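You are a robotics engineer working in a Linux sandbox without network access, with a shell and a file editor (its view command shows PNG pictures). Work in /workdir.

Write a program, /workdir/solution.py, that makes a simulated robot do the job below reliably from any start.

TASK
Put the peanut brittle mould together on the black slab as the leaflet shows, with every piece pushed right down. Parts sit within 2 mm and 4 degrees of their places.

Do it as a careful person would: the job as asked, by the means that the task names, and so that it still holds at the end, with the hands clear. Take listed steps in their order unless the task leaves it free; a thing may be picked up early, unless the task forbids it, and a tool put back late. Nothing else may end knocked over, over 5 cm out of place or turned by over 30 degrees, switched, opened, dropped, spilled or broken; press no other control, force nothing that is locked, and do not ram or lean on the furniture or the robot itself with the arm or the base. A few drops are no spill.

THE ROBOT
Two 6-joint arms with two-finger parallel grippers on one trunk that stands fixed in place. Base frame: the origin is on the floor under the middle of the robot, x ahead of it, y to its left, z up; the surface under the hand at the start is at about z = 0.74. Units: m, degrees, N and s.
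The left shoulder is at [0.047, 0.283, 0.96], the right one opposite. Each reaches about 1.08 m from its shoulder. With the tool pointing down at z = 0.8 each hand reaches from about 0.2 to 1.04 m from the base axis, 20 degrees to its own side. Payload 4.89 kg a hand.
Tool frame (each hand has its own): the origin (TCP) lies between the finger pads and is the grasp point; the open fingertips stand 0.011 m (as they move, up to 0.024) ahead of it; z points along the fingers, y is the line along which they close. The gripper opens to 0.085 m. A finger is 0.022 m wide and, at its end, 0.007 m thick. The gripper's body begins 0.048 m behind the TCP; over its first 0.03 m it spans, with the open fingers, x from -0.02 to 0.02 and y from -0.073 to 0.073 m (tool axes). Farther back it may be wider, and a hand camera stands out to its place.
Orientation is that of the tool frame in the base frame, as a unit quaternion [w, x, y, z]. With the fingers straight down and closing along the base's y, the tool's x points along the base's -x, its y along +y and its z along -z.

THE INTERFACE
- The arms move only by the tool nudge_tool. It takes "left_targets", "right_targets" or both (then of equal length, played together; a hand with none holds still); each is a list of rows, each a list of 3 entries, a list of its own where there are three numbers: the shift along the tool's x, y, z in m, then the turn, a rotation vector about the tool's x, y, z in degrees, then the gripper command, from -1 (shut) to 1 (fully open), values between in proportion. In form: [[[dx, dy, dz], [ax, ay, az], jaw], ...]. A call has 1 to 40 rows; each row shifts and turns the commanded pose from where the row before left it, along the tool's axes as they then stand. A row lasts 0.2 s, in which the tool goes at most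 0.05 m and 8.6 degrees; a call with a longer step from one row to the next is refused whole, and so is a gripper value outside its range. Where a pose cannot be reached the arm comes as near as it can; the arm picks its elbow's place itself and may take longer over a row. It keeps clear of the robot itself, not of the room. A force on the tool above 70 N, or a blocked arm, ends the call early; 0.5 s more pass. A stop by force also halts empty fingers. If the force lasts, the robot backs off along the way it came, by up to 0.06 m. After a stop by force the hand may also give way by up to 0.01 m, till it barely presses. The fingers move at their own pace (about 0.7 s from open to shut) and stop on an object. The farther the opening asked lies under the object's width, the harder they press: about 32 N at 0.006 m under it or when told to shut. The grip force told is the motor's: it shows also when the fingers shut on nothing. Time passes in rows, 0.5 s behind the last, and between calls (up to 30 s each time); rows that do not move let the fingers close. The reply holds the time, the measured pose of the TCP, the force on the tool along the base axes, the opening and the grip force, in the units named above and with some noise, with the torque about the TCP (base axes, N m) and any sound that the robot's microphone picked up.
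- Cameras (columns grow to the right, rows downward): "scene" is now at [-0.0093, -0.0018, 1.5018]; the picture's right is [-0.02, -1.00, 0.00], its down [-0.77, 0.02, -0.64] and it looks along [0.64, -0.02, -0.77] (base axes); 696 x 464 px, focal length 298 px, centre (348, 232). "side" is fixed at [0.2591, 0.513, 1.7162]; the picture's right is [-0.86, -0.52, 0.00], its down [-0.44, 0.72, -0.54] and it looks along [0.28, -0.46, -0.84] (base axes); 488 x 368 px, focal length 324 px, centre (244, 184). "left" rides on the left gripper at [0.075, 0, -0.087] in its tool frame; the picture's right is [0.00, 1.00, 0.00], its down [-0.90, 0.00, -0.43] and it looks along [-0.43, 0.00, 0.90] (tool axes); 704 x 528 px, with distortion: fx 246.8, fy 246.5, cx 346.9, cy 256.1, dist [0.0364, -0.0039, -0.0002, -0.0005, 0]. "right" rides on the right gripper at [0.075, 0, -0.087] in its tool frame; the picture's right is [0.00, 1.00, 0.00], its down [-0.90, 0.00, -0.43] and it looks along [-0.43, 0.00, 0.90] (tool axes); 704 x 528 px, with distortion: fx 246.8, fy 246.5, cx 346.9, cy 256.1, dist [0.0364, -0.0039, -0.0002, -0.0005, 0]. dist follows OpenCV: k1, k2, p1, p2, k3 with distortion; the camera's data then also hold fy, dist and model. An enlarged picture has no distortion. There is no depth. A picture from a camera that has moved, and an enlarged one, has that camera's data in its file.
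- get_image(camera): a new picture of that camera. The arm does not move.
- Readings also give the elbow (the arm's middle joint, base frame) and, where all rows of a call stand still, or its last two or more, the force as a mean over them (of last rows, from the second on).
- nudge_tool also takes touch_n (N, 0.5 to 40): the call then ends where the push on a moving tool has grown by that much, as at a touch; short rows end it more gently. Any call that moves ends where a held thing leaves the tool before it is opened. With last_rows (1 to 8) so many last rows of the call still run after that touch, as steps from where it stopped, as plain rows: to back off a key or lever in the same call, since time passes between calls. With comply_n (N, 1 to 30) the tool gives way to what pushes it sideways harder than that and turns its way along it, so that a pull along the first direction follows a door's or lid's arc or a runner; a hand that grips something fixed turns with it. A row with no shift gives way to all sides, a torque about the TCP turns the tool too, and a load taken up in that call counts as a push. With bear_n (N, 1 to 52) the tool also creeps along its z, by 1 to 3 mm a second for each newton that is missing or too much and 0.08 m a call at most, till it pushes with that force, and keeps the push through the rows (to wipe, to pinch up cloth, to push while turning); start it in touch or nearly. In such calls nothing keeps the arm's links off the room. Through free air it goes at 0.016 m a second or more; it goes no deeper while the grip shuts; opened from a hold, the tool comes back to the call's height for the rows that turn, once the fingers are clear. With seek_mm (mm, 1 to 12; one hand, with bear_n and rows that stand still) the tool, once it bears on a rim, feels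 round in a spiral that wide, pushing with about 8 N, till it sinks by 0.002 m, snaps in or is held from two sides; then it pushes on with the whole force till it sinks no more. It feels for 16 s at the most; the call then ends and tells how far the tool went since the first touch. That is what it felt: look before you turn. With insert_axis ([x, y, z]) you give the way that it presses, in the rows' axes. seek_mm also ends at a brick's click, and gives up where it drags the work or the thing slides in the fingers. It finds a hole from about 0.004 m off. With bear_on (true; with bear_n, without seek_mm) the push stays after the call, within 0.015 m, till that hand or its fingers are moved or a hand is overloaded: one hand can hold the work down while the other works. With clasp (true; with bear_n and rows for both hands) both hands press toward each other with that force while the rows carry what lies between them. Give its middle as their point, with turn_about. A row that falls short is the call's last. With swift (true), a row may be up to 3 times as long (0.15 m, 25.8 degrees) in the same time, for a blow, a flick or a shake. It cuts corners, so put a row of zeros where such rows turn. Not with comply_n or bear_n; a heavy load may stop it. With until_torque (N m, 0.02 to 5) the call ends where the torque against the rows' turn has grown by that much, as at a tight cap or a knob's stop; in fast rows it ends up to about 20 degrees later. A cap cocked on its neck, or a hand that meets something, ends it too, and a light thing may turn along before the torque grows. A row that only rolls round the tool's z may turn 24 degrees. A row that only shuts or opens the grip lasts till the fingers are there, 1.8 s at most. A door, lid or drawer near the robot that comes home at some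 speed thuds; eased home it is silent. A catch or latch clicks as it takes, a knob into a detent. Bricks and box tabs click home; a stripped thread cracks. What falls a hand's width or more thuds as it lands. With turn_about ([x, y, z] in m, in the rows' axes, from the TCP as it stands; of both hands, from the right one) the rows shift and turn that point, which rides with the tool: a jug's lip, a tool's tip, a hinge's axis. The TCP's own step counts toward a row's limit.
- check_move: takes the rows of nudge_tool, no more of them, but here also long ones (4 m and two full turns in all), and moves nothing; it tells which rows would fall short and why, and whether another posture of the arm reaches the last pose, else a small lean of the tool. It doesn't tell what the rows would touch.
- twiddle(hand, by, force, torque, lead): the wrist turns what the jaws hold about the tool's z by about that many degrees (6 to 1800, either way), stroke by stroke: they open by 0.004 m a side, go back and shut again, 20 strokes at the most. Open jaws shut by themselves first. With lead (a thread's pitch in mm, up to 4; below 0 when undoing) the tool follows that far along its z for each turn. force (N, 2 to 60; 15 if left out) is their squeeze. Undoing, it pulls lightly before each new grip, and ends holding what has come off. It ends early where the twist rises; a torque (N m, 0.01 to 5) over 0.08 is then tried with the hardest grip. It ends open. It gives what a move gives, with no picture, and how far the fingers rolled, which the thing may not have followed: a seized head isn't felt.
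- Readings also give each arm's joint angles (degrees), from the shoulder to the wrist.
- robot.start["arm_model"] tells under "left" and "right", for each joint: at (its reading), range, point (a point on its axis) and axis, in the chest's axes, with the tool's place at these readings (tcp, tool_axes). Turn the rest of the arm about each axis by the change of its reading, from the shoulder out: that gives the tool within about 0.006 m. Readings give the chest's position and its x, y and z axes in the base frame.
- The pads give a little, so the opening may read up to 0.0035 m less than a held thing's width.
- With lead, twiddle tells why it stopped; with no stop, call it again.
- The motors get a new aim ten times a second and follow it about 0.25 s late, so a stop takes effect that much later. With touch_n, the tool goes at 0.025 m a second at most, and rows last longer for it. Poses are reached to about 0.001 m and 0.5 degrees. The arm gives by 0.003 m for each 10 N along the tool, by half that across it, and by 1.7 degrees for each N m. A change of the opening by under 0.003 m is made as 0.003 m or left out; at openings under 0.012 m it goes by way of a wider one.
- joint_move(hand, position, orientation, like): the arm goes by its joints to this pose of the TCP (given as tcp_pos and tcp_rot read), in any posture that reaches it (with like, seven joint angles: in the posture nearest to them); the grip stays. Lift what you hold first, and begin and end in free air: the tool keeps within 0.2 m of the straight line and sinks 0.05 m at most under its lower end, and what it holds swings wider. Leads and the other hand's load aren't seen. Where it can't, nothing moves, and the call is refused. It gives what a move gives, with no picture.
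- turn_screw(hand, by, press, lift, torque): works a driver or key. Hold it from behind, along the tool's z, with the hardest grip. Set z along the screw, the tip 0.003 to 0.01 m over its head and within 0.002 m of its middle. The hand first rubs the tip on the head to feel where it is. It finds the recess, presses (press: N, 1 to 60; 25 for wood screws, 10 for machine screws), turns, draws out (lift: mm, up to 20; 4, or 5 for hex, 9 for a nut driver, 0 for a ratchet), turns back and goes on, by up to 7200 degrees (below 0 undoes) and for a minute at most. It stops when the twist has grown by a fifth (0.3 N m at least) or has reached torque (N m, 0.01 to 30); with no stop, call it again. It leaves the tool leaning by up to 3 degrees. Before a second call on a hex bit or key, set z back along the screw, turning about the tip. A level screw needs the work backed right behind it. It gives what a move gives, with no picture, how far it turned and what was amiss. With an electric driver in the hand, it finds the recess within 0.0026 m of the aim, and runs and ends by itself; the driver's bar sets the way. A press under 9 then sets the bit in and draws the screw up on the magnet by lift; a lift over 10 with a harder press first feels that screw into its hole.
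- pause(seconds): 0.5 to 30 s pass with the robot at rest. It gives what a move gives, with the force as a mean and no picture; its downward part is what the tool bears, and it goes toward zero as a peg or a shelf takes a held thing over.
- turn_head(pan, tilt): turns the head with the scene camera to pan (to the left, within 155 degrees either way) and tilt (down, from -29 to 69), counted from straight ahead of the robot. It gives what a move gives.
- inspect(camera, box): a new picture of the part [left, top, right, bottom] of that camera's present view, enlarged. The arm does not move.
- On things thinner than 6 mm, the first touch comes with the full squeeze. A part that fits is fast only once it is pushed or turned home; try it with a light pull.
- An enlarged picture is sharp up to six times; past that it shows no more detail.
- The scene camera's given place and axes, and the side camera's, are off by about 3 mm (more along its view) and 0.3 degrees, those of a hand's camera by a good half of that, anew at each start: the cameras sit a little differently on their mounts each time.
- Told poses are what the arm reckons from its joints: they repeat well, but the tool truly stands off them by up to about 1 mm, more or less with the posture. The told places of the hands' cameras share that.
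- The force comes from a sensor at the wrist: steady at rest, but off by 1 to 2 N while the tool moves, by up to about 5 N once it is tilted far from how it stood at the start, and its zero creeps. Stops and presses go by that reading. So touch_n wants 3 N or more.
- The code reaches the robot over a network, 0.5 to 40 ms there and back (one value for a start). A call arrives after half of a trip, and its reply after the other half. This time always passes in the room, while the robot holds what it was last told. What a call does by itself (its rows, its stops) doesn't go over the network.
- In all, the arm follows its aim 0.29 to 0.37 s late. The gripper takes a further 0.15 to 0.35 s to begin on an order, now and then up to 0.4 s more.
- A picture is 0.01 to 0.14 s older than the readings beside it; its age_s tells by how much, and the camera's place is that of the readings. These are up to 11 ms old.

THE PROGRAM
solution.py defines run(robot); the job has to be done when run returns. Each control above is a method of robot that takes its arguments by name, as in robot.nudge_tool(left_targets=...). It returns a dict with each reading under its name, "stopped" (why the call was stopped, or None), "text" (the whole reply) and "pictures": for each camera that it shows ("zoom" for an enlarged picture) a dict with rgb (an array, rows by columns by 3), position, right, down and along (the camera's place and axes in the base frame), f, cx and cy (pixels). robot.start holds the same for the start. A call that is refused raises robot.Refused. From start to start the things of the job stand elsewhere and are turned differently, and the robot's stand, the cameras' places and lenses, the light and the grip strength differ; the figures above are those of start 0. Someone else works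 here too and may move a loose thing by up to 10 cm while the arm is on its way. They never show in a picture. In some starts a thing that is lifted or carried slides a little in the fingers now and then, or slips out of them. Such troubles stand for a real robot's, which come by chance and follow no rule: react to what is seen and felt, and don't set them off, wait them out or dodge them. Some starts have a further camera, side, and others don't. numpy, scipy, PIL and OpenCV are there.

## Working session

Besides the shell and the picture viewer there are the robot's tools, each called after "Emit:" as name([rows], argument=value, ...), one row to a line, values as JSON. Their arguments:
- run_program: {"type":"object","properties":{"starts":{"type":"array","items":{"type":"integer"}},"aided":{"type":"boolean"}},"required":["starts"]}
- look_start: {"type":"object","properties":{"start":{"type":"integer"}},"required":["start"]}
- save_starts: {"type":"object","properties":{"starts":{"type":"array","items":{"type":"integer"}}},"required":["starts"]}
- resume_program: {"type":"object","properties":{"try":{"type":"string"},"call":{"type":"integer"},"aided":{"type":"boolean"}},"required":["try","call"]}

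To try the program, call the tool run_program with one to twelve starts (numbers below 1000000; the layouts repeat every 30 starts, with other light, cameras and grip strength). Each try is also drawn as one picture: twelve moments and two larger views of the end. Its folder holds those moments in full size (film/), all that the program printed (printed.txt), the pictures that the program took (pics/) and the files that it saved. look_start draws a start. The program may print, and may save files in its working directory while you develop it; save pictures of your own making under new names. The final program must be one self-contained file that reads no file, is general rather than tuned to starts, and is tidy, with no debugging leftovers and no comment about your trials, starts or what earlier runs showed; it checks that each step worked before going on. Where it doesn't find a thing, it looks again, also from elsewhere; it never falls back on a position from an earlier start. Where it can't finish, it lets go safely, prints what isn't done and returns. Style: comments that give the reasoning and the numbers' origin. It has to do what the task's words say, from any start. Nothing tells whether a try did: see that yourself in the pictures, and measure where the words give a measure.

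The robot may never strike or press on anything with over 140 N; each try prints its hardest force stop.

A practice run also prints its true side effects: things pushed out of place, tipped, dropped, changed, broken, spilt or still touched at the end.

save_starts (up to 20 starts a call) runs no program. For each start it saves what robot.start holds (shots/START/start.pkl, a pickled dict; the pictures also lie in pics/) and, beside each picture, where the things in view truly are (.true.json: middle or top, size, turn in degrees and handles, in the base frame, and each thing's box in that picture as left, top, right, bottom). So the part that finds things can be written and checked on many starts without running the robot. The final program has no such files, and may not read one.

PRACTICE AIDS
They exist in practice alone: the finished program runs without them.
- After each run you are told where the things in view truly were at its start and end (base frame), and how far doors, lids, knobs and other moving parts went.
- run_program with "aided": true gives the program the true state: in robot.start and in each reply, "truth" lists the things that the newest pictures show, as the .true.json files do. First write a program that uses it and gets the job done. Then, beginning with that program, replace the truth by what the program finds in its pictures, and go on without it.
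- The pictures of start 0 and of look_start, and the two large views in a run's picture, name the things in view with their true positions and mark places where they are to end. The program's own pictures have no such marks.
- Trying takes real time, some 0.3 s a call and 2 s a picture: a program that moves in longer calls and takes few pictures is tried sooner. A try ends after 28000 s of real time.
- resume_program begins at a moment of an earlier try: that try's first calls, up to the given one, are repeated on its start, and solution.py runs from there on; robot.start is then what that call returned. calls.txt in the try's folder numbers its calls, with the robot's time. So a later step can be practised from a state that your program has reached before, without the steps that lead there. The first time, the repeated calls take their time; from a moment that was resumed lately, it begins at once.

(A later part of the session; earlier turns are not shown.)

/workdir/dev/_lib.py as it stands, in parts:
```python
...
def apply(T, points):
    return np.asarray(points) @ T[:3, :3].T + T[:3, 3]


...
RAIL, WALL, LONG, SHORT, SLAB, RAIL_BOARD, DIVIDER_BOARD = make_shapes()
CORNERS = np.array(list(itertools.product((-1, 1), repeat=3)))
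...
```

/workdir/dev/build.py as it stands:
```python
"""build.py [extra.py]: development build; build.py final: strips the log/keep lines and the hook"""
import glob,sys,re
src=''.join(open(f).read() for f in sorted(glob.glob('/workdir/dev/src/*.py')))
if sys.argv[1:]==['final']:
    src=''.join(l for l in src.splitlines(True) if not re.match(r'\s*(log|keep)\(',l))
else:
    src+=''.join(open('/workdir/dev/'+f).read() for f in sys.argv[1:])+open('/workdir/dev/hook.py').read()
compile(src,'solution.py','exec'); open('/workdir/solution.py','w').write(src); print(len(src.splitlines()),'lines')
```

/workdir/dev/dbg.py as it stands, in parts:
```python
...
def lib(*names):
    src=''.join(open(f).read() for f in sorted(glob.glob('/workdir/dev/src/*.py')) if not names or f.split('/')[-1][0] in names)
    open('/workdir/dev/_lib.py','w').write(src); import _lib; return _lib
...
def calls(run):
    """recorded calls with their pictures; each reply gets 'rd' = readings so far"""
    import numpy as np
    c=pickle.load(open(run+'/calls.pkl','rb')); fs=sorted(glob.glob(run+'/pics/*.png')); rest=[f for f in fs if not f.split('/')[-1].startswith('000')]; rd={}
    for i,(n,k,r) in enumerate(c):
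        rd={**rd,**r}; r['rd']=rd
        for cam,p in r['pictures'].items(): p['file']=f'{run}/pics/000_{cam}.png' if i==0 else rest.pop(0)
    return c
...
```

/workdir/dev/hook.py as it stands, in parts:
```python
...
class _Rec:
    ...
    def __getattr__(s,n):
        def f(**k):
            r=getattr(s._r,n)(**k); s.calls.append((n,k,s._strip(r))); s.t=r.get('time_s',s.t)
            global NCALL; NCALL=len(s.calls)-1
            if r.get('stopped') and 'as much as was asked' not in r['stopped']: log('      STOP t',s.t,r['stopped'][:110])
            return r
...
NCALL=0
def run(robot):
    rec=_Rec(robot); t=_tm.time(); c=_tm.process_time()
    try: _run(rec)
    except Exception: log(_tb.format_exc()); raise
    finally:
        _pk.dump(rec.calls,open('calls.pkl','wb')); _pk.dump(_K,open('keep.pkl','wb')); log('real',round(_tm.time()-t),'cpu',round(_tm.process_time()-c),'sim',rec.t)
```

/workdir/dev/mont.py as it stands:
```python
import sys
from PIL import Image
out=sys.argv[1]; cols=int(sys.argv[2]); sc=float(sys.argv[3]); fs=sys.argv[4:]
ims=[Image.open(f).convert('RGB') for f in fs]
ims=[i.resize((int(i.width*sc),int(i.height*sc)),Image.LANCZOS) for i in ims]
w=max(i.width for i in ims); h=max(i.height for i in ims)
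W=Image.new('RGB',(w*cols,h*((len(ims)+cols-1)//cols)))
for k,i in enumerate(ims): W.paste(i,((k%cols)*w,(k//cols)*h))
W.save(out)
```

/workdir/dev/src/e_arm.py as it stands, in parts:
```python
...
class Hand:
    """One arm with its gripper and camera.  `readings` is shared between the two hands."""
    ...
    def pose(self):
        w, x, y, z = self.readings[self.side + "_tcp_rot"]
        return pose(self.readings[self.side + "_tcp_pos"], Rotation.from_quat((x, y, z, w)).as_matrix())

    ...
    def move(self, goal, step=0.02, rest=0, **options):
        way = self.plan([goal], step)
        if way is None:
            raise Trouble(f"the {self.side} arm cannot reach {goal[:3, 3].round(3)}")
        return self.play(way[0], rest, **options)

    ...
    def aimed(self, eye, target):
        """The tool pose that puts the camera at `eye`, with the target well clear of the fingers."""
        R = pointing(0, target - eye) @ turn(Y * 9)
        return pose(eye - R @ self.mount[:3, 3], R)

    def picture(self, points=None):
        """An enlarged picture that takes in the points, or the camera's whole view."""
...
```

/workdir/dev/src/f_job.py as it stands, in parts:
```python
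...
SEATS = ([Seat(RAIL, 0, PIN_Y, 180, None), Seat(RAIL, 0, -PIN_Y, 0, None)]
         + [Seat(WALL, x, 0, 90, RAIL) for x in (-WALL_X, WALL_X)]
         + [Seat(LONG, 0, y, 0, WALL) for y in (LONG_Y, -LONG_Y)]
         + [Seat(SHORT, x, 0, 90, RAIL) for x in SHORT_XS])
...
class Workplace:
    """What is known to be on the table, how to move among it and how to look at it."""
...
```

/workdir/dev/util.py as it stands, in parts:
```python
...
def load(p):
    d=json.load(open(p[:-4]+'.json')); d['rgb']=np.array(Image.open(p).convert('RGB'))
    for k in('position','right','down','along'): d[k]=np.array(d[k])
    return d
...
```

Emit:
run_program(starts=[12,0])

```text
start 12: the program ran to its end; ended at 294 s after 131 calls; force stops 0; side effects: mould end a is still touched; picture: runs/011_start12/film.png
truly, at the start (base frame, m): stone slab middle [0.639, 0.132, 0.759], turned -85.0 degrees; grooved rail middle [0.651, 0.584, 0.76], turned 45.0 degrees; grooved rail middle [0.649, 0.438, 0.764], turned 175.0 degrees; long divider middle [0.645, 0.39, 0.764], turned -5.0 degrees; long divider middle [0.642, 0.346, 0.764], turned -5.0 degrees; end wall middle [0.529, -0.266, 0.754], turned 90.0 degrees; end wall middle [0.62, -0.382, 0.76], turned -77.0 degrees; short divider middle [0.625, -0.075, 0.764], turned 0.0 degrees; short divider middle [0.625, -0.114, 0.764], turned 0.0 degrees; short divider middle [0.625, -0.153, 0.764], turned 0.0 degrees; short divider middle [0.625, -0.192, 0.764], turned 0.0 degrees; short divider middle [0.625, -0.231, 0.764], turned 0.0 degrees; rail board middle [0.648, 0.42, 0.75], turned -95.0 degrees; divider board middle [0.625, -0.195, 0.75], turned -90.0 degrees; leaflet middle [0.92, 0.13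, 0.873], turned -90.0 degrees
truly, at the end (base frame, m): stone slab middle [0.627, 0.116, 0.759], turned -89.0 degrees; grooved rail middle [0.554, 0.115, 0.772], turned 91.0 degrees; grooved rail middle [0.595, 0.053, 0.795], turned -30.0 degrees; long divider middle [0.645, 0.39, 0.764], turned -5.0 degrees; long divider middle [0.642, 0.346, 0.764], turned -5.0 degrees; end wall middle [0.448, 0.067, 0.756], turned -1.0 degrees; end wall middle [0.62, -0.382, 0.76], turned -77.0 degrees; short divider middle [0.625, -0.075, 0.764], turned 0.0 degrees; short divider middle [0.625, -0.114, 0.764], turned 0.0 degrees; short divider middle [0.625, -0.153, 0.764], turned 0.0 degrees; short divider middle [0.625, -0.192, 0.764], turned 0.0 degrees; short divider middle [0.625, -0.231, 0.764], turned 0.0 degrees; divider board middle [0.625, -0.195, 0.75], turned -90.0 degrees; rail board middle [0.648, 0.42, 0.75], turned -95.0 degrees
The right hand could not withdraw: the table is not where it should be
Not done, since the table is not where it should be.  Not in the mould: rail, end wall, end wall, long divider, long divider, short divider, short divider, short divider, short divider, short divider

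start 0: the program ran to its end; ended at 447 s after 214 calls; force stops 0; side effects: none; picture: runs/011_start0/film.png
truly, at the start (base frame, m): stone slab middle [0.603, 0.045, 0.759], turned -88.0 degrees; grooved rail middle [0.663, 0.458, 0.76], turned -18.0 degrees; grooved rail middle [0.651, 0.349, 0.764], turned 179.0 degrees; long divider middle [0.649, 0.301, 0.764], turned -1.0 degrees; long divider middle [0.648, 0.257, 0.764], turned -1.0 degrees; end wall middle [0.637, -0.372, 0.764], turned -8.0 degrees; end wall middle [0.588, -0.479, 0.759], turned 44.0 degrees; short divider middle [0.664, -0.177, 0.764], turned -8.0 degrees; short divider middle [0.659, -0.216, 0.764], turned -8.0 degrees; short divider middle [0.653, -0.255, 0.764], turned -8.0 degrees; short divider middle [0.648, -0.293, 0.764], turned -8.0 degrees; short divider middle [0.642, -0.332, 0.764], turned -8.0 degrees; divider board middle [0.647, -0.296, 0.75], turned -98.0 degrees; rail board middle [0.65, 0.331, 0.75], turned -91.0 degrees; leaflet middle [0.918, 0.047, 0.873], turned -89.0 degrees
truly, at the end (base frame, m): stone slab middle [0.58, -0.029, 0.759], turned -78.0 degrees; grooved rail middle [0.448, -0.076, 0.766], turned 133.0 degrees; grooved rail middle [0.652, -0.014, 0.772], turned -78.0 degrees; long divider middle [0.649, 0.301, 0.764], turned -1.0 degrees; long divider middle [0.648, 0.257, 0.764], turned -1.0 degrees; end wall middle [0.391, -0.082, 0.777], turned 0.0 degrees; end wall middle [0.599, -0.498, 0.759], turned 27.0 degrees; short divider middle [0.667, -0.208, 0.764], turned -4.0 degrees; short divider middle [0.664, -0.247, 0.764], turned -4.0 degrees; short divider middle [0.662, -0.286, 0.764], turned -4.0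 degrees; short divider middle [0.659, -0.324, 0.764], turned -4.0 degrees; short divider middle [0.656, -0.363, 0.764], turned -4.0 degrees; napkin middle [0.406, -0.679, 0.755], its own corners [[0.432, -0.654, 0.74], [0.476, -0.714, 0.759], [0.418, -0.81, 0.741], [0.295, -0.589, 0.741]], 38% lying open; rail board middle [0.65, 0.331, 0.75], turned -91.0 degrees; divider board middle [0.659, -0.327, 0.75], turned -94.0 degrees
Not done, since no rail can be seen.  Not in the mould: rail, end wall, end wall, long divider, long divider, short divider, short divider, short divider, short divider, short divider
```

```bash
cd /workdir; cat runs/011_start12/log.txt; echo ======; cat runs/011_start0/log.txt
```

```text
[1] camera left [-0.4 -0.1  0.6] [0.86 0.87]
[2] camera right [-0.5 -1.1 -2.1] [0.86 0.89]
[5] slab slab          [638.7 134.6 749. ] yaw  -85.32 pitch  0.00 roll  -0.00 [0.79 0.59]
[7] room 0.187 0.598
[10] slab slab          [638.4 133.2 749. ] yaw  -85.45 pitch  0.00 roll  -0.00 [0.83 0.73]
[16] board rail board    [ 612.3 -185.   745. ] yaw -178.67 pitch -0.00 roll  -0.00 [0.14 0.2 ]
[16] board divider board [ 624.8 -193.7  745. ] yaw  -90.08 pitch -0.00 roll   0.00 [0.79 0.75]
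[16]    found end wall      [ 529.  -264.7  754.6] yaw  -90.16 pitch -0.35 roll  -0.02 9.0
[16]    found end wall      [ 620.1 -380.4  760.6] yaw  -77.39 pitch -5.40 roll   1.40 8.8
[16]    found short divider [ 624.9 -190.8  764.3] yaw   -0.03 pitch  0.14 roll   0.25 5.9
[16]    found short divider [ 624.8 -151.6  764.2] yaw    0.04 pitch -0.29 roll   0.87 5.8
[16]    found short divider [ 624.7 -230.1  764.3] yaw    0.03 pitch -0.42 roll  -1.32 5.7
[16]    found short divider [625.1 -73.8 764.3] yaw    0.02 pitch -0.04 roll   0.88 5.5
[16]    found short divider [ 624.9 -112.2  764.1] yaw    0.08 pitch -0.14 roll   2.49 5.4
[23] board rail board    [647.4 421.3 745. ] yaw  -94.68 pitch -0.00 roll  -0.00 [0.75 0.78]
[23]    found rail          [650.2 585.6 759.6] yaw   44.97 pitch -2.42 roll 179.24 10.8
[23]    found rail          [649.  439.2 762.8] yaw   -4.69 pitch -0.25 roll  -0.18 8.6
[23]    found long divider  [641.6 347.3 762.9] yaw   -4.72 pitch -0.21 roll  -0.38 6.6
[23]    found long divider  [645.7 390.6 761.3] yaw  175.31 pitch  0.01 roll   1.07 3.8
[23] choose left rail          [649.  439.2 762.8] yaw   -4.69 pitch -0.25 roll  -0.18 cost 23.4 hold [ 0.  0. 19.] [ 0.  0. -1.] 0.036
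[25]    measure [25] rail          [649.9 439.  763.8] yaw   -4.69 pitch -0.50 roll  -0.22 moved [ 0.9 -0.2  1. ] [0.6  0.39 0.95]
[27]    measure [27] rail          [650.  438.7 763.7] yaw   -4.69 pitch -0.34 roll  -0.25 moved [ 0.1 -0.2 -0.1] [0.63 0.4  0.95]
[30]    shut 0.02 [ 0.4 -0.3  0.6] [-0.0002  0.      0.0188]
[33]    line up: arm [ 0.63 -1.54 -1.14] [-0.1  -0.06  0.12] met 0.71
[33]       in hand [-1.28 -0.42  0.35] [-0.   -0.12  0.02] [0.78 0.53]
[36]    down to 1.3 [-0.5 -0.6  1.4] [-0.11 -0.49] [-0.22  0.02  0.19]
[41]    pushed: proud 0.18 [-0.7 -0.4  1.7]
[44] mould [0.86 0.82] r(1.0 0.4|0.65)
[44] choose left rail          [650.2 585.6 759.6] yaw   44.97 pitch -2.42 roll 179.24 cost 24.9 hold [  0.   0. -19.] [0. 0. 1.] 0.036
[46]    measure [46] rail          [650.4 584.7 760. ] yaw   45.05 pitch -2.98 roll 179.30 moved [-0.4  0.8 -0.4] [0.68 0.44 0.95]
[48]    measure [48] rail          [650.6 585.  760.3] yaw   45.09 pitch -2.95 roll 179.30 moved [ 0.3 -0.1 -0.3] [0.73 0.4  0.95]
[51]    shut 0.02 [-0.5  0.1  0.9] [ 0.0009 -0.0003  0.0194]
[54]    line up: arm [ 0.22 -0.4   0.02] [-0.02 -0.01 -0.02] met 0.91
[54]       in hand [ 0.73 -0.3  -0.55] [-0.    0.08 -0.06] [0.77 0.51]
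[56]    down to 15.3 [-0.6 -0.4  0.3] [0.26 0.08] [0.07 0.05 0.12]
[58]    down to -0.8 [-0.5 -1.2  0.3] [0.02 0.36] [ 0.15 -0.02 -0.04]
[63]    pushed: proud 0.09 [ 0.2 -0.1  1.2]
[66] mould [0.85 0.82] r(0.9 0.7|0.66) r(0.2 0.2|0.75)
[66] choose right end wall      [ 529.  -264.7  754.6] yaw  -90.16 pitch -0.35 roll  -0.02 cost 24.9 hold [ 0.  0. 23.] [ 0.  0. -1.] 0.026
[69]    measure [69] end wall      [ 529.2 -265.8  752.6] yaw  -90.05 pitch -1.25 roll  -0.01 moved [ 1.1  0.2 -2. ] [0.84 0.6  0.95]
[71]    measure [71] end wall      [ 529.4 -266.   752.6] yaw  -90.11 pitch -0.95 roll   0.03 moved [0.3 0.2 0.1] [0.84 0.61 0.95]
[74]    shut 0.0099 [0.6 0.6 0.4] [0.0001 0.0005 0.0239]
[77]    line up: arm [-1.23 -1.08 -0.2 ] [-0.01  0.08 -0.1 ] met 0.7
[77]       in hand [ 0.24 -0.05  1.06] [ 0.    0.05 -0.03] [0.79 0.5 ]
[79]    down to 27.0 [-0.1  0.7  0. ] [-0.13 -0.04] [ 0.12 -0.15 -0.16]
[81]    down to 24.7 [ 0.4  0.8 -0.4] [ 0.38 -0.2 ] [-0.23 -0.05 -0.27]
[83]    down to 23.2 [0.4 0.7 0.5] [0.45 0.31] [ 0.11  0.07 -0.16]
[85]    down to 18.0 [ 2.8  1.  -1.1] [ 0.59 -0.18] [-0.57 -0.18  0.07]
[87]    down to 16.7 [-1.8 -0.4 -1.7] [0.35 0.3 ] [0.09 0.42 0.07]
[89]    down to 15.1 [-2.  -0.4 -0.4] [ 1.09 -0.14] [-0.02  0.3   0.07]
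[89] TROUBLE the end wall does not go in
[93]    set down [ -0.2  -0.5 -20.5]
[97] slab slab          [628.2 118.4 749. ] yaw  -88.74 pitch -0.00 roll  -0.00 [0.63 0.34]
[103] mould [0.74 0.65] r(2.8 7.7|0.06) r(0.8 1.1|0.50)
[106] TROUBLE the table is not where it should be
[110] TROUBLE the table is not where it should be
[114] TROUBLE the table is not where it should be
[118] TROUBLE the table is not where it should be
[122] TROUBLE the table is not where it should be
[126] TROUBLE the table is not where it should be
[131] real 415 cpu 26 sim 294.4
======
[1] camera left [ 1.  -0.7  0.9] [0.79 0.86]
[2] camera right [ 1.5 -2.1 -0.9] [0.87 0.88]
[5] slab slab          [605.1  44.6 749. ] yaw  -87.67 pitch  0.00 roll  -0.00 [0.91 0.66]
[7] room 0.221 0.584
[10] slab slab          [603.6  43.8 749. ] yaw  -87.70 pitch  0.00 roll  -0.00 [0.79 0.68]
[16] board rail board    [ 631.2 -304.8  745. ] yaw   -8.00 pitch  0.00 roll   0.00 [0.35 0.37]
[16] board divider board [ 647.4 -297.   745. ] yaw  -98.02 pitch  0.00 roll   0.00 [0.74 0.75]
[16]    found end wall      [ 587.9 -479.6  759.8] yaw   44.44 pitch  4.72 roll   2.33 9.2
[16]    found short divider [ 642.3 -332.2  765.2] yaw   -8.04 pitch -0.32 roll   0.09 5.7
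[16]    found end wall      [ 636.4 -372.8  765.1] yaw   -8.03 pitch -0.03 roll  -0.34 5.2
[16]    found short divider [ 647.9 -293.6  764.9] yaw   -8.08 pitch  0.25 roll   0.98 5.1
[16]    found short divider [ 658.6 -216.4  764.6] yaw   -8.02 pitch  0.14 roll   1.53 5.0
[16]    found short divider [ 653.4 -255.3  764.5] yaw   -7.96 pitch  0.22 roll  -0.23 4.3
[16]    found short divider [ 664.3 -178.1  763.9] yaw   -8.02 pitch  0.19 roll   0.68 3.9
[23] board rail board    [651.8 330.1 745. ] yaw  -91.53 pitch  0.00 roll   0.00 [0.75 0.76]
[23]    found rail          [664.7 457.5 759.5] yaw  -18.17 pitch  2.59 roll 174.78 12.8
[23]    found rail          [652.1 348.1 763.6] yaw  178.50 pitch -0.23 roll -179.09 11.6
[23]    found long divider  [649.6 256.4 764.4] yaw   -1.56 pitch -0.02 roll  -0.52 9.2
[23]    found long divider  [650.9 300.3 764.1] yaw   -1.62 pitch -0.16 roll  -0.87 8.1
[23] choose left rail          [652.1 348.1 763.6] yaw  178.50 pitch -0.23 roll -179.09 cost 23.5 hold [  0.   0. -19.] [0. 0. 1.] 0.036
[25]    measure [25] rail          [651.6 348.7 763.5] yaw  178.53 pitch -0.18 roll -179.03 moved [0.6 0.6 0.1] [0.69 0.62 0.95]
[27]    measure [27] rail          [651.1 348.8 763.3] yaw  178.52 pitch -0.26 roll -179.03 moved [0.5 0.  0.2] [0.7  0.6  0.95]
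[30]    shut 0.0199 [-0.7 -0.2  0. ] [0.001  0.0001 0.0194]
[33]    line up: arm [-0.33  0.71 -1.91] [-0.02 -0.05  0.01] met 0.92
[33]       in hand [-0.59  0.19 -3.44] [-0.   -0.12  0.06] [0.84 0.56]
[36]    down to 1.5 [-0.1 -0.7 -0.4] [ 0.1  -0.16] [ 0.12 -0.37 -0.18]
[41]    pushed: proud -0.33 [-0.4 -0.4 -0.9]
[44] mould [0.9  0.91] r(0.9 0.3|0.75)
[44] choose left rail          [664.7 457.5 759.5] yaw  -18.17 pitch  2.59 roll 174.78 cost 24.6 hold [  0.   0. -19.] [0. 0. 1.] 0.036
[46]    measure [46] rail          [664.3 458.  759.9] yaw  -18.14 pitch  2.46 roll 174.74 moved [-0.5 -0.3 -0.4] [0.71 0.57 0.95]
[48]    measure [48] rail          [664.1 458.3 759.8] yaw  -18.10 pitch  2.48 roll 174.71 moved [-0.3 -0.2  0.1] [0.72 0.53 0.95]
[51]    shut 0.0199 [-0.1 -0.4  0.2] [-0.0002 -0.0004  0.0195]
[54]    line up: arm [-0.96 -0.52  0.19] [-0.02  0.04  0.04] met 0.95
[54]       in hand [ 1.62 -0.51 -0.03] [0.   0.06 0.07] [0.83 0.7 ]
[56]    down to 15.3 [-1.3 -1.4 -0.9] [-0.28  0.22] [-0.2  -0.01 -0.09]
[58]    down to -0.6 [-1.8 -0.9  0.7] [0.13 0.52] [ 0.04 -0.08 -0.25]
[63]    pushed: proud -0.3 [-0.5  0.3  0.1]
[66] mould [0.9  0.87] r(0.9 0.6|0.77) r(0.1 0.2|0.79)
[66] choose right end wall      [ 636.4 -372.8  765.1] yaw   -8.03 pitch -0.03 roll  -0.34 cost 24.6 hold [ 0.  0. 19.] [ 0.  0. -1.] 0.026
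[69]    measure [69] end wall      [ 636.6 -372.8  763. ] yaw   -7.99 pitch  0.64 roll  -0.31 moved [ 0.2  0.  -2.1] [0.65 0.6  0.95]
[71]    measure [71] end wall      [ 637.  -372.4  763.3] yaw   -7.95 pitch  0.50 roll  -0.32 moved [0.3 0.4 0.3] [0.69 0.48 0.95]
[74]    shut 0.0101 [-0.4  0.   0.4] [-0.0001 -0.001   0.0194]
[77]    line up: arm [-1.11 -0.22 -0.04] [-0.01  0.08  0.08] met 0.7
[77]       in hand [-0.52  0.03  0.78] [-0.    0.1  -0.02] [0.78 0.56]
[79]    down to 26.5 [-1.   0.1  0.4] [-0.22  0.12] [-0.35 -0.02  0.16]
[81]    down to 25.2 [-1.2 -0.1  1.1] [0.08 0.13] [-0.23 -0.24 -0.3 ]
[83]    down to 25.0 [-0.1 -0.2  0.5] [-0.03  0.33] [ 0.11 -0.12 -0.3 ]
[85]    down to 23.2 [0.5 0.5 1.1] [0.28 0.24] [-0.12  0.22 -0.18]
[87]    down to 20.5 [-3.3 -0.2  0.6] [-0.12  0.33] [0.1  0.45 0.04]
[89]    down to 13.8 [-0.2  0.1 -0.7] [-0.1   0.03] [-0.34 -0.13 -0.18]
[89] TROUBLE the end wall does not go in
[93]    set down [  0.1   0.3 -27.2]
[97] slab slab          [582.2 -32.3 749. ] yaw  -77.94 pitch -0.00 roll  -0.00 [0.76 0.44]
[104]    gone short divider [ 666.3 -180.4  761. ] yaw   -7.79 pitch  0.73 roll   0.58 0.0
[104] mould [0.72 0.8 ] r(0.8 1.1|0.71) r(2.7 4.7|0.08)
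[107] TROUBLE the table is not where it should be
[111] TROUBLE the table is not where it should be
[115] TROUBLE the table is not where it should be
[119] TROUBLE the table is not where it should be
[123]    set down [0.  0.1 4.1]
[138]    found short divider [657.5  73.1 771.1] yaw  101.95 pitch -0.13 roll -10.80 4.1
[151]    gone short divider [656.7  73.  767.5] yaw  101.84 pitch -0.28 roll -10.27 0.0
[157]    gone end wall      [388.9 -82.4 759.2] yaw    3.92 pitch -0.46 roll   1.37 0.0
[157]    found end wall      [390.9 -83.7 777.7] yaw  179.69 pitch -20.52 roll -11.59 7.5
[163] board divider board [ 659.  -328.1  745. ] yaw  -93.84 pitch  0.00 roll   0.00 [0.79 0.63]
[163]    gone end wall      [ 589.8 -484.6  759.4] yaw   42.49 pitch  4.59 roll   2.79 0.0
[163]    gone short divider [ 644.7 -329.7  766.4] yaw   -9.46 pitch -0.12 roll  -0.09 0.0
[163]    gone short divider [ 647.1 -291.   762.6] yaw  -11.25 pitch -0.28 roll   0.73 0.0
[163]    gone short divider [ 658.9 -253.   764.5] yaw   -9.78 pitch -0.32 roll   0.09 0.0
[163]    found end wall      [ 599.5 -498.5  759.1] yaw   26.67 pitch  4.19 roll   4.86 7.9
[163]    found short divider [ 664.4 -247.   763.7] yaw   -3.72 pitch -0.18 roll   1.09 5.6
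[163]    found short divider [ 661.9 -285.7  763.1] yaw   -3.91 pitch  0.41 roll   1.14 5.5
[163]    found short divider [ 656.1 -363.4  764.1] yaw   -3.79 pitch -0.18 roll   1.14 4.8
[163]    found short divider [ 658.8 -324.9  763.7] yaw   -3.82 pitch  0.07 roll  -0.08 4.7
[163]    found short divider [ 666.7 -207.9  762.6] yaw   -3.75 pitch -0.42 roll   0.57 4.2
[169] TROUBLE no rail can be seen
[207]    gone short divider [ 662.5 -284.1  763. ] yaw   -3.68 pitch -0.03 roll   6.06 0.0
[207]    found short divider [ 662.1 -285.8  763.9] yaw   -3.88 pitch  0.40 roll   0.83 5.0
[207]    found short divider [ 659.4 -324.4  764.2] yaw   -3.87 pitch  0.11 roll -178.24 4.0
[207]    found short divider [ 667.3 -208.3  763.4] yaw   -3.58 pitch -0.61 roll   0.22 3.9
[213] TROUBLE no rail can be seen
[214] real 584 cpu 82 sim 447.0
```

View /workdir/runs/011_start12/film.png

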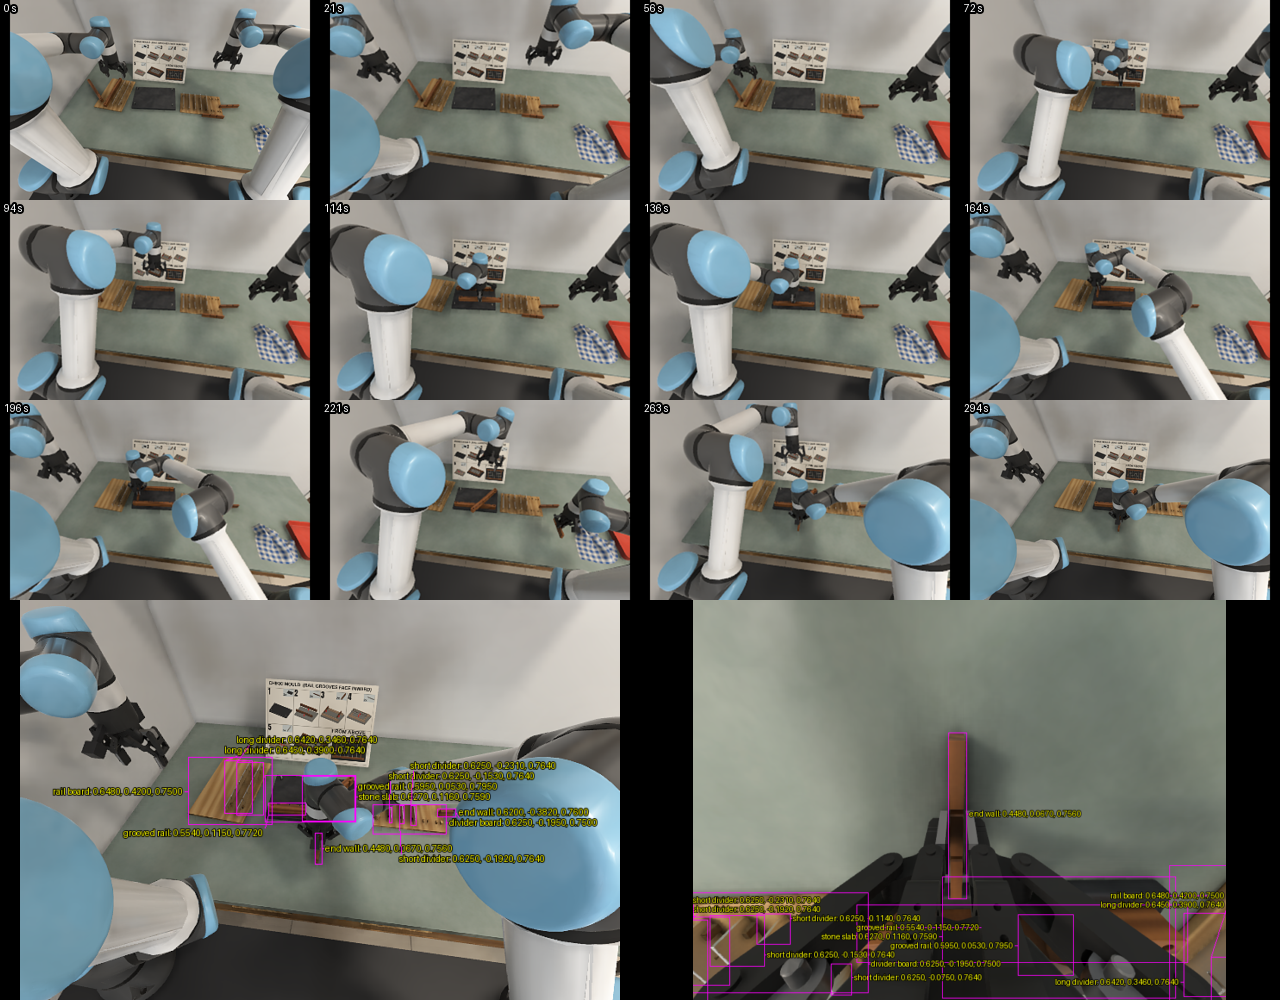

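```bash
cd /workdir/dev; cat > t10.py <<'E'
from dbg import *; L=lib(); from _lib import *
run,side,a,b=sys.argv[1:5]
c=pickle.load(open(f'/workdir/runs/{run}/calls.pkl','rb'))
for i in range(int(a),int(b)+1):
    n,k,r=c[i]
    if side+'_tcp_pos' not in r: print(i,n); continue
    w,x,y,z=r[side+'_tcp_rot']; R=Rotation.from_quat((x,y,z,w)).as_matrix()
    print(i,r['time_s'],len(k.get(side+'_targets',[])),k.get('touch_n'),(np.array(r[side+'_tcp_pos'])*1000).round(1),'F',(R.T@r[side+'_wrist_force']).round(1),'T',(R.T@r[side+'_torque']).round(2),r[side+'_finger_gap'],r[side+'_grasp_force'],(r['stopped'] or '')[:150],[l for l in r['text'].splitlines() if 'sound' in l or 'heard' in l])
E
python3 t10.py 011_start12 right 74 93; python3 t10.py 011_start0 right 74 93;  python3 t10.py 011_start0 left 53 58; ls ../runs/011_start12/film ../runs/011_start0/film
```

```text
74 156.7 1 None [ 529.9 -266.4  776.5] F [-0.6 -0.6 -0.4] T [-0.09  0.06 -0.04] 0.0099 22.7  []
75 159.2 9 None [ 529.3 -266.4  843.3] F [-0.7 -1.3  0.8] T [-0.17  0.09 -0.01] 0.0099 23.3  []
76 164.4 23 None [644.7 242.6 842.7] F [-0.2  0.3  0. ] T [ 0.06  0.02 -0.02] 0.0099 22.9  []
77 inspect
78 167.2 10 None [630.1 240.6 828.7] F [-1.1  0.8  0.3] T [ 0.09  0.13 -0.02] 0.0099 22.0  []
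79 169.8 14 3 [629.9 240.6 821.5] F [ 0.   0.7 -0. ] T [ 0.06  0.02 -0.04] 0.0099 23.2 stopped in row 11 (right hand): the force on the tool changed by as much as was asked; the commanded pose now lies on the row's line, as far along as  []
80 174.1 18 None [629.2 240.4 819.9] F [-0.5  0.5  0.2] T [0.14 0.06 0.01] 0.0099 23.0  []
81 175.3 5 3 [629.4 240.4 819.2] F [-0.5  0.8  0.4] T [ 0.06  0.02 -0.  ] 0.0099 22.8 stopped in row 4 (right hand): the force on the tool changed by as much as was asked; the commanded pose now lies on the row's line, as far along as t []
82 179.5 18 None [629.4 240.9 817.8] F [-0.6  0.2  0.2] T [ 0.11  0.12 -0.01] 0.0099 22.9  []
83 180.8 3 3 [629.3 240.9 817.7] F [-0.5  0.7 -0.5] T [ 0.13  0.04 -0.01] 0.0099 22.8 stopped in row 3 (right hand): the force on the tool changed by as much as was asked; the commanded pose now lies on the row's line, as far along as t []
84 185.0 18 None [628.1 240.6 816. ] F [-1.1 -0.2 -0.5] T [ 0.16  0.03 -0.14] 0.0099 23.1  []
85 186.6 14 6 [629.2 240.4 812.5] F [-2.9  0.8  1.1] T [ 0.07 -0.15 -0.06] 0.0099 22.3 stopped in row 5 (right hand): the force on the tool changed by as much as was asked; the commanded pose now lies on the row's line, as far along as t []
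86 190.8 18 None [629.5 240.7 812.5] F [ 4.1 -1.9 -2.8] T [0.17 0.02 0.06] 0.0099 22.6  []
87 192.2 12 6 [629.4 240.9 811.2] F [ 1.8 -0.3  1.7] T [ 0.07  0.24 -0.02] 0.0099 23.0 stopped in row 4 (right hand): the force on the tool changed by as much as was asked; the commanded pose now lies on the row's line, as far along as t []
88 196.4 18 None [629.  240.4 810.3] F [ 0.4  0.7 -2.2] T [ 0.1   0.01 -0.14] 0.0099 22.7  []
89 197.5 11 6 [628.7 240.4 809.6] F [ 2.  -0.2  0.4] T [ 0.1   0.21 -0.08] 0.0099 23.6 stopped in row 3 (right hand): the force on the tool changed by as much as was asked; the commanded pose now lies on the row's line, as far along as t []
90 199.4 6 None [630.3 238.3 839.1] F [-1.4 -5.1  5.5] T [-0.05  0.26  0.15] 0.0104 22.9  []
91 202.3 11 None [453.5  86.9 844.8] F [-10.5   6.4  -2.5] T [-0.52 -0.05 -0.83] 0.0252 23.0  []
92 204.3 7 None [449.9  87.8 804.4] F [-1.1 10.3 -7.1] T [-0.42 -0.04 -0.79] 0.0273 22.4  []
93 206.5 16 14 [448.9  88.5 797.3] F [1.1 3.8 1.1] T [ 0.06  0.2  -0.6 ] 0.0261 22.2 stopped in row 8 (right hand): the force on the tool changed by as much as was asked; the commanded pose now lies on the row's line, as far along as t []
74 152.9 1 None [ 636.8 -371.3  782.7] F [ 0.4 -0.1 -0.4] T [ 0.04 -0.06  0.03] 0.0101 31.3  []
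75 155.1 8 None [ 636.8 -371.3  839.4] F [-0.5  0.1  0.9] T [-0.01  0.05  0.02] 0.0101 31.3  []
76 160.3 23 None [614.8 153.6 837.6] F [ 0.  -0.1  0.6] T [-0.03 -0.02  0.  ] 0.0101 32.2  []
77 inspect
78 162.8 9 None [600.7 152.9 824.9] F [-0.1  0.4 -0.1] T [0.04 0.   0.01] 0.0101 31.9  []
79 165.3 14 3 [600.5 153.  817. ] F [ 1.   0.1 -0.4] T [-0.01 -0.08 -0.01] 0.0101 31.2 stopped in row 10 (right hand): the force on the tool changed by as much as was asked; the commanded pose now lies on the row's line, as far along as  []
80 169.5 18 None [600.3 153.1 815.7] F [ 3.4 -0.1 -2.7] T [0.02 0.15 0.02] 0.0101 31.6  []
81 170.3 5 3 [600.2 153.  815.7] F [ 1.2 -0.  -1.1] T [0.01 0.01 0.02] 0.0101 31.8 stopped in row 1 (right hand): the force on the tool changed by as much as was asked; the commanded pose now lies on the row's line, as far along as t []
82 174.5 18 None [600.4 153.3 815.5] F [ 3.8 -0.4 -4.1] T [ 0.08 -0.16  0.02] 0.0101 31.9  []
83 175.5 4 3 [600.3 153.2 815.5] F [ 0.1 -0.2 -0.5] T [-0.    0.06 -0.  ] 0.0101 31.7 stopped in row 3 (right hand): the force on the tool changed by as much as was asked; the commanded pose now lies on the row's line, as far along as t []
84 179.7 18 None [599.9 153.2 813.8] F [-0.4 -0.2 -0.4] T [ 0.03  0.03 -0.11] 0.0101 31.6  []
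85 180.9 3 3 [600.  153.1 813.7] F [-0.5  0.5 -1.1] T [ 0.09  0.12 -0.09] 0.0101 32.0 stopped in row 3 (right hand): the force on the tool changed by as much as was asked; the commanded pose now lies on the row's line, as far along as t []
86 185.1 18 None [600.6 153.3 812.1] F [ 5.5 -0.4 -2. ] T [ 0.07  0.02 -0.01] 0.0101 32.2  []
87 186.2 14 6 [600.4 153.2 811. ] F [ 3.3 -0.1 -0.6] T [0.06 0.12 0.  ] 0.0101 31.9 stopped in row 3 (right hand): the force on the tool changed by as much as was asked; the commanded pose now lies on the row's line, as far along as t []
88 190.4 18 None [600.4 153.  809.9] F [ 0.7 -0.4 -2.7] T [0.04 0.21 0.04] 0.0101 32.2  []
89 192.1 13 6 [600.4 152.9 804.3] F [0.2 0.1 0.7] T [ 0.01 -0.02 -0.  ] 0.0101 31.3 stopped in row 6 (right hand): the force on the tool changed by as much as was asked; the commanded pose now lies on the row's line, as far along as t []
90 193.8 6 None [600.7 150.7 835.3] F [ 1.1 -7.   7. ] T [-0.31 -0.24 -0.22] 0.0103 31.5  []
91 196.9 12 None [414.   -2.  839.9] F [-0.7  0.6  0.5] T [0.06 0.1  0.01] 0.0101 31.9  []
92 198.8 7 None [416.5  -1.2 802.6] F [ -4.   -0.9 -10.1] T [ 0.09  0.14 -0.05] 0.0101 32.1  []
93 200.5 16 14 [415.   -1.5 799.8] F [ 0.  -0.2 -0.2] T [-0.06 -0.02  0.  ] 0.0101 32.1 stopped in row 6 (right hand): the force on the tool changed by as much as was asked; the commanded pose now lies on the row's line, as far along as t []
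53 111.9 21 None [ 5.304e+02 -3.000e-01  8.380e+02] F [-0.3  0.2  2.3] T [0.03 0.05 0.01] 0.0199 32.2  []
54 inspect
55 115.7 16 None [532.1  42.7 817.1] F [-0.1  1.4  2.1] T [ 0.19 -0.   -0.  ] 0.0199 31.5  []
56 118.8 13 3 [531.3  43.2 807. ] F [1.3 1.4 0.9] T [ 0.09 -0.06 -0.05] 0.0199 31.9 stopped in row 13 (left hand): the force on the tool changed by as much as was asked; the commanded pose now lies on the row's line, as far along as t []
57 123.0 18 None [531.2  42.6 805.3] F [0.6 3.1 0.2] T [-0.03 -0.01  0.06] 0.0199 31.4  []
58 125.5 10 6 [531.   42.8 791.1] F [ 0.8  1.8 -0.7] T [0.16 0.08 0.15] 0.0199 32.1 stopped in row 10 (left hand): the force on the tool changed by as much as was asked; the commanded pose now lies on the row's line, as far along as t []
../runs/011_start0/film:
00_0s.png
01_20s.png
02_63s.png
03_84s.png
04_112s.png
05_132s.png
06_170s.png
07_201s.png
08_257s.png
09_306s.png
10_389s.png
11_447s.png

../runs/011_start12/film:
00_0s.png
01_21s.png
02_56s.png
03_72s.png
04_94s.png
05_114s.png
06_136s.png
07_164s.png
08_196s.png
09_221s.png
10_263s.png
11_294s.png
```

```bash
cd /workdir/dev; cat >> hook.py <<'E'

# ---- snapshots of the job, one before each call, for resuming
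import io as _io
_NAMED=lambda:{**{('shape',s.name):s for s in (RAIL,WALL,LONG,SHORT,SLAB,RAIL_BOARD,DIVIDER_BOARD)},**{('seat',i):s for i,s in enumerate(SEATS)}}
_JOB=[];_SNAP={}
_wi=Workplace.__init__
def _winit(s,robot): _wi(s,robot); _JOB[:]=[s]
Workplace.__init__=_winit
def snapshot():
    if not _JOB: return
    j=_JOB[0]; ids={id(v):k for k,v in _NAMED().items()}
    class P(_pk.Pickler):
        def persistent_id(s,o):
            if id(o) in ids: return ids[id(o)]
            if o is j.robot: return ('robot',)
            if isinstance(o,type) and o.__name__ in('Body','Hand','Chain','Job','Workplace'): return ('class',o.__name__)
            if isinstance(o,np.ndarray) and o.ndim==3 and o.dtype==np.uint8: return ('rgb',o.shape)
    f=_io.BytesIO(); P(f).dump(j); _SNAP[NCALL]=f.getvalue()
def restore(data,robot):
    named=_NAMED()
    class U(_pk.Unpickler):
        def persistent_load(s,k): return robot if k[0]=='robot' else globals()[k[1]] if k[0]=='class' else np.zeros(k[1],np.uint8) if k[0]=='rgb' else named[k]
    j=U(_io.BytesIO(data)).load(); _JOB[:]=[j]; return j
E
python3 - <<'E'
p='hook.py'; s=open(p).read()
s=s.replace("            r=getattr(s._r,n)(**k);","            snapshot(); r=getattr(s._r,n)(**k);")
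s=s.replace("_pk.dump(_K,open('keep.pkl','wb'));","_pk.dump(_K,open('keep.pkl','wb')); _pk.dump(_SNAP,open('snap.pkl','wb'));")
open(p,'w').write(s)
E
cat > embed.py <<'E'
"""embed.py RUN CALL -> x_state.py with STATE (job snapshot) and START (readings so far)"""
import sys,pickle,base64,os,zlib
run='/workdir/runs/'+sys.argv[1]; n=int(sys.argv[2]); rd={}
for _,_,r in pickle.load(open(run+'/calls.pkl','rb'))[:n+1]: rd={**rd,**r,'pictures':{**r['pictures'],**rd.get('pictures',{})}}
st=pickle.load(open(run+'/snap.pkl','rb'))[n] if os.path.exists(run+'/snap.pkl') else b''
enc=lambda b:'zlib.decompress(base64.b64decode(%r))'%base64.b64encode(zlib.compress(b))
open('/workdir/dev/x_state.py','w').write('\nimport base64,zlib,pickle\nSTATE=%s\nSTART=pickle.loads(%s)\n'%(enc(st),enc(pickle.dumps(rd))))
E
python3 embed.py 011_start0 79; cat > x_look.py <<'E'

def run(robot):
    for k in ('left','right'): START['pictures'][k]['rgb']=np.zeros((528,704,3),np.uint8)
    h=Hand(robot,'left',START); r=Hand(robot,'right',START); r.opening=0; c=r.pose[:3,3]*(1,1,0)+0.786*Z
    def look(eye,t,half):
        h.move(h.aimed(eye,t),step=0.04,rest=2); h.picture(t+CORNERS*half)
    look(c+(0,0.25,0.12),c+0.01*Z,(0.085,0.01,0.03))
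    for e in (-1,1): h.picture(c+(0.068*e,0,0)+CORNERS*0.014)
    look(c+(0.03,0.2,0.25),c,(0.085,0.01,0.03))
    for e in (-1,1): h.picture(c+(0.068*e,0,0)+CORNERS*0.014)
    r.picture(apply(r.pose,np.array([0.068,0,0.03])+CORNERS*0.014))
    r.picture(apply(r.pose,np.array([-0.068,0,0.03])+CORNERS*0.05))
E
python3 build.py x_state.py x_look.py
```

```text
1664 lines
```

Emit:
resume_program(try="011_start0", call=79)

```text
start 0: the program ran to its end; ended at 170 s after 10 calls; force stops 0; side effects: mould end a is still touched; picture: runs/012_start0/film.png
truly, at the start (base frame, m): stone slab middle [0.603, 0.045, 0.759], turned -88.0 degrees; grooved rail middle [0.663, 0.458, 0.76], turned -18.0 degrees; grooved rail middle [0.651, 0.349, 0.764], turned 179.0 degrees; long divider middle [0.649, 0.301, 0.764], turned -1.0 degrees; long divider middle [0.648, 0.257, 0.764], turned -1.0 degrees; end wall middle [0.637, -0.372, 0.764], turned -8.0 degrees; end wall middle [0.588, -0.479, 0.759], turned 44.0 degrees; short divider middle [0.664, -0.177, 0.764], turned -8.0 degrees; short divider middle [0.659, -0.216, 0.764], turned -8.0 degrees; short divider middle [0.653, -0.255, 0.764], turned -8.0 degrees; short divider middle [0.648, -0.293, 0.764], turned -8.0 degrees; short divider middle [0.642, -0.332, 0.764], turned -8.0 degrees; divider board middle [0.647, -0.296, 0.75], turned -98.0 degrees; rail board middle [0.65, 0.331, 0.75], turned -91.0 degrees; leaflet middle [0.918, 0.047, 0.873], turned -89.0 degrees
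truly, at the end (base frame, m): stone slab middle [0.603, 0.045, 0.759], turned -88.0 degrees; grooved rail middle [0.531, 0.042, 0.772], turned 92.0 degrees; grooved rail middle [0.677, 0.048, 0.772], turned -88.0 degrees; long divider middle [0.649, 0.301, 0.764], turned -1.0 degrees; long divider middle [0.648, 0.257, 0.764], turned -1.0 degrees; end wall middle [0.6, 0.154, 0.798], turned 2.0 degrees; end wall middle [0.588, -0.479, 0.759], turned 44.0 degrees; short divider middle [0.664, -0.177, 0.764], turned -8.0 degrees; short divider middle [0.659, -0.215, 0.764], turned -8.0 degrees; short divider middle [0.653, -0.254, 0.764], turned -8.0 degrees; short divider middle [0.648, -0.293, 0.764], turned -8.0 degrees; short divider middle [0.642, -0.331, 0.764], turned -8.0 degrees; rail board middle [0.65, 0.331, 0.75], turned -91.0 degrees; leaflet middle [0.918, 0.047, 0.873], turned -89.0 degrees
```

```bash
cd /workdir/dev; python3 mont.py ../pics/m0.png 3 0.75 ../runs/012_start0/pics/*zoom.png; ls ../runs/012_start0/pics/
```

```text
102_zoom.json
102_zoom.png
103_zoom.json
103_zoom.png
104_zoom.json
104_zoom.png
107_zoom.json
107_zoom.png
108_zoom.json
108_zoom.png
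109_zoom.json
109_zoom.png
110_zoom.json
110_zoom.png
111_zoom.json
111_zoom.png
```

View /workdir/pics/m0.png

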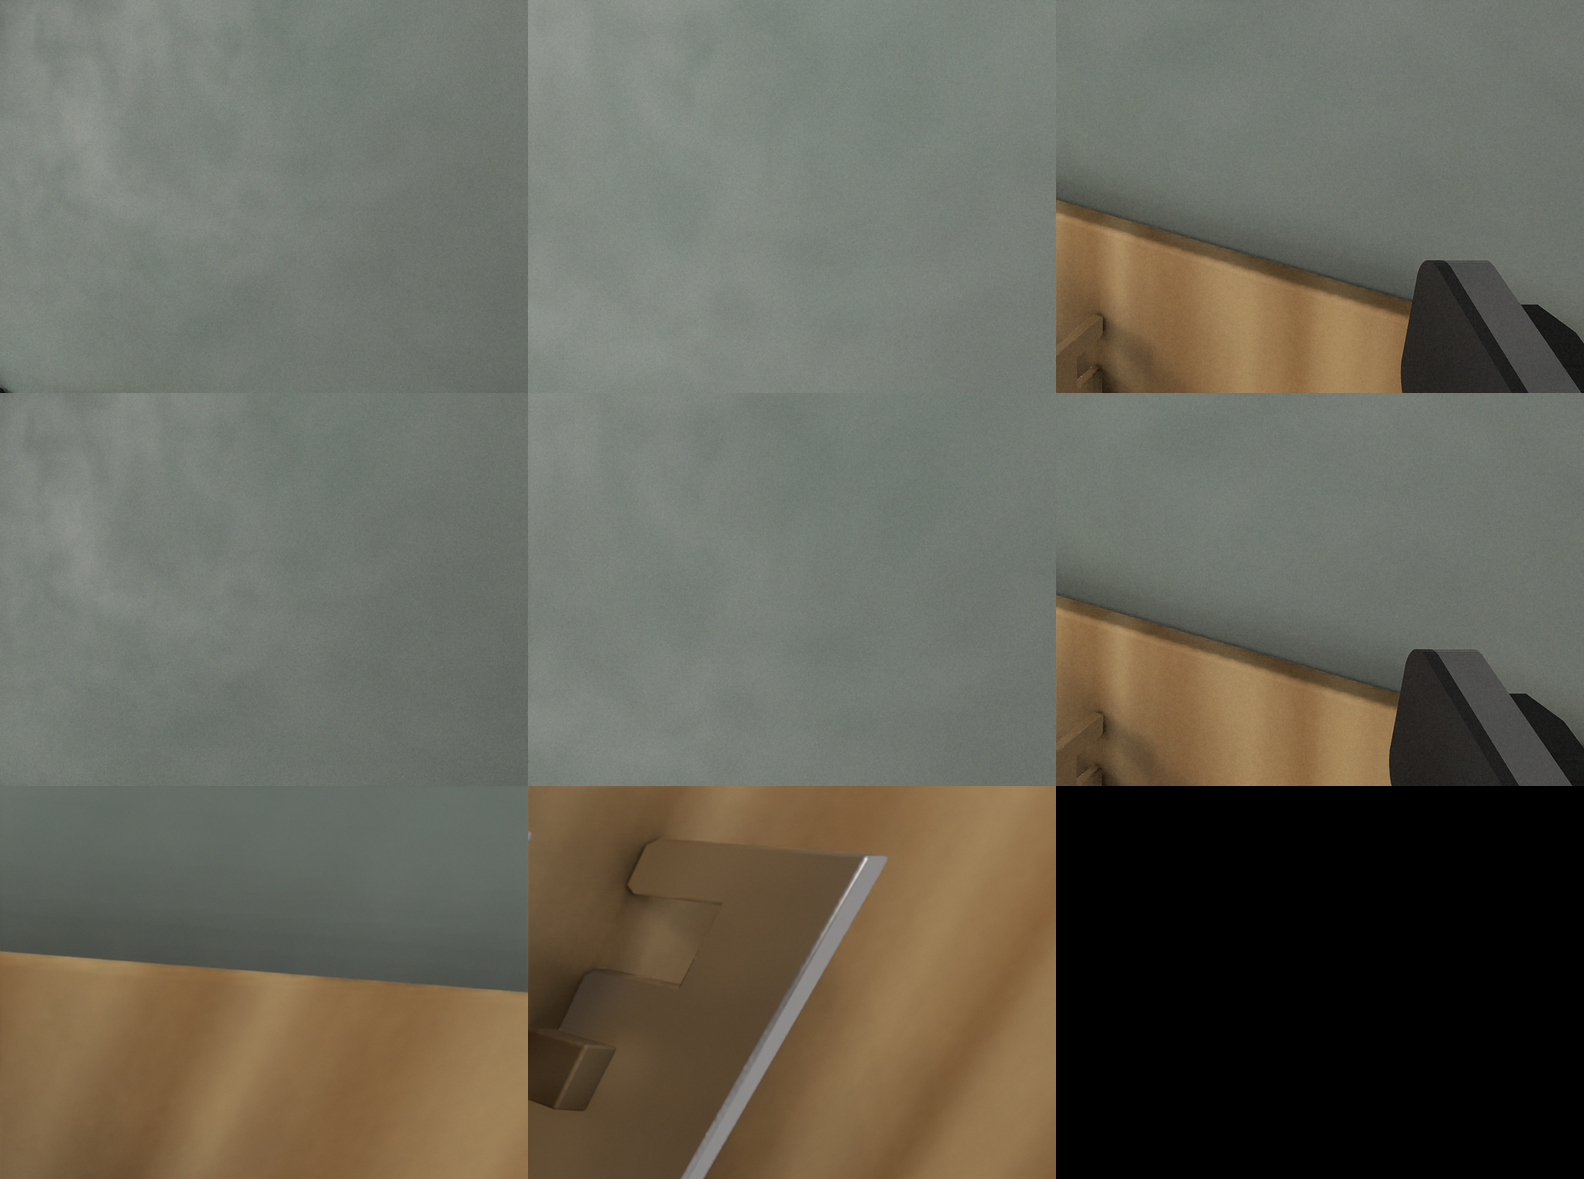

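```bash
cd /workdir/dev; python3 embed.py 011_start0 0; python3 - <<'E'
p='x_look.py'; s=open(p).read()
s=s.replace("r.opening=0; c=","r.opening=0; START.update(robot.start); c=")
open(p,'w').write(s)
E
python3 build.py x_state.py x_look.py
```

```text
1664 lines
```

Emit:
resume_program(try="011_start0", call=79)

```text
start 0: the program ran to its end; ended at 170 s after 10 calls; force stops 0; side effects: mould end a is still touched; picture: runs/013_start0/film.png
truly, at the start (base frame, m): stone slab middle [0.603, 0.045, 0.759], turned -88.0 degrees; grooved rail middle [0.663, 0.458, 0.76], turned -18.0 degrees; grooved rail middle [0.651, 0.349, 0.764], turned 179.0 degrees; long divider middle [0.649, 0.301, 0.764], turned -1.0 degrees; long divider middle [0.648, 0.257, 0.764], turned -1.0 degrees; end wall middle [0.637, -0.372, 0.764], turned -8.0 degrees; end wall middle [0.588, -0.479, 0.759], turned 44.0 degrees; short divider middle [0.664, -0.177, 0.764], turned -8.0 degrees; short divider middle [0.659, -0.216, 0.764], turned -8.0 degrees; short divider middle [0.653, -0.255, 0.764], turned -8.0 degrees; short divider middle [0.648, -0.293, 0.764], turned -8.0 degrees; short divider middle [0.642, -0.332, 0.764], turned -8.0 degrees; divider board middle [0.647, -0.296, 0.75], turned -98.0 degrees; rail board middle [0.65, 0.331, 0.75], turned -91.0 degrees; leaflet middle [0.918, 0.047, 0.873], turned -89.0 degrees
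truly, at the end (base frame, m): stone slab middle [0.603, 0.045, 0.759], turned -88.0 degrees; grooved rail middle [0.531, 0.042, 0.772], turned 92.0 degrees; grooved rail middle [0.677, 0.048, 0.772], turned -88.0 degrees; long divider middle [0.649, 0.301, 0.764], turned -1.0 degrees; long divider middle [0.648, 0.257, 0.764], turned -1.0 degrees; end wall middle [0.6, 0.153, 0.798], turned 2.0 degrees; end wall middle [0.588, -0.479, 0.759], turned 44.0 degrees; short divider middle [0.664, -0.177, 0.764], turned -8.0 degrees; short divider middle [0.659, -0.215, 0.764], turned -8.0 degrees; short divider middle [0.653, -0.254, 0.764], turned -8.0 degrees; short divider middle [0.648, -0.293, 0.764], turned -8.0 degrees; short divider middle [0.642, -0.331, 0.764], turned -8.0 degrees; rail board middle [0.65, 0.331, 0.75], turned -91.0 degrees; leaflet middle [0.918, 0.047, 0.873], turned -89.0 degrees
```

```bash
cd /workdir/dev; python3 mont.py ../pics/m0.png 3 0.75 ../runs/013_start0/pics/*zoom.png; cat ../runs/013_start0/log.txt
```

```text
[1]       STOP t 167.7 stopped in row 10 (left hand): the arm was blocked; the commanded pose is now the measured one
[10] real 10 cpu 0 sim 169.9
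```

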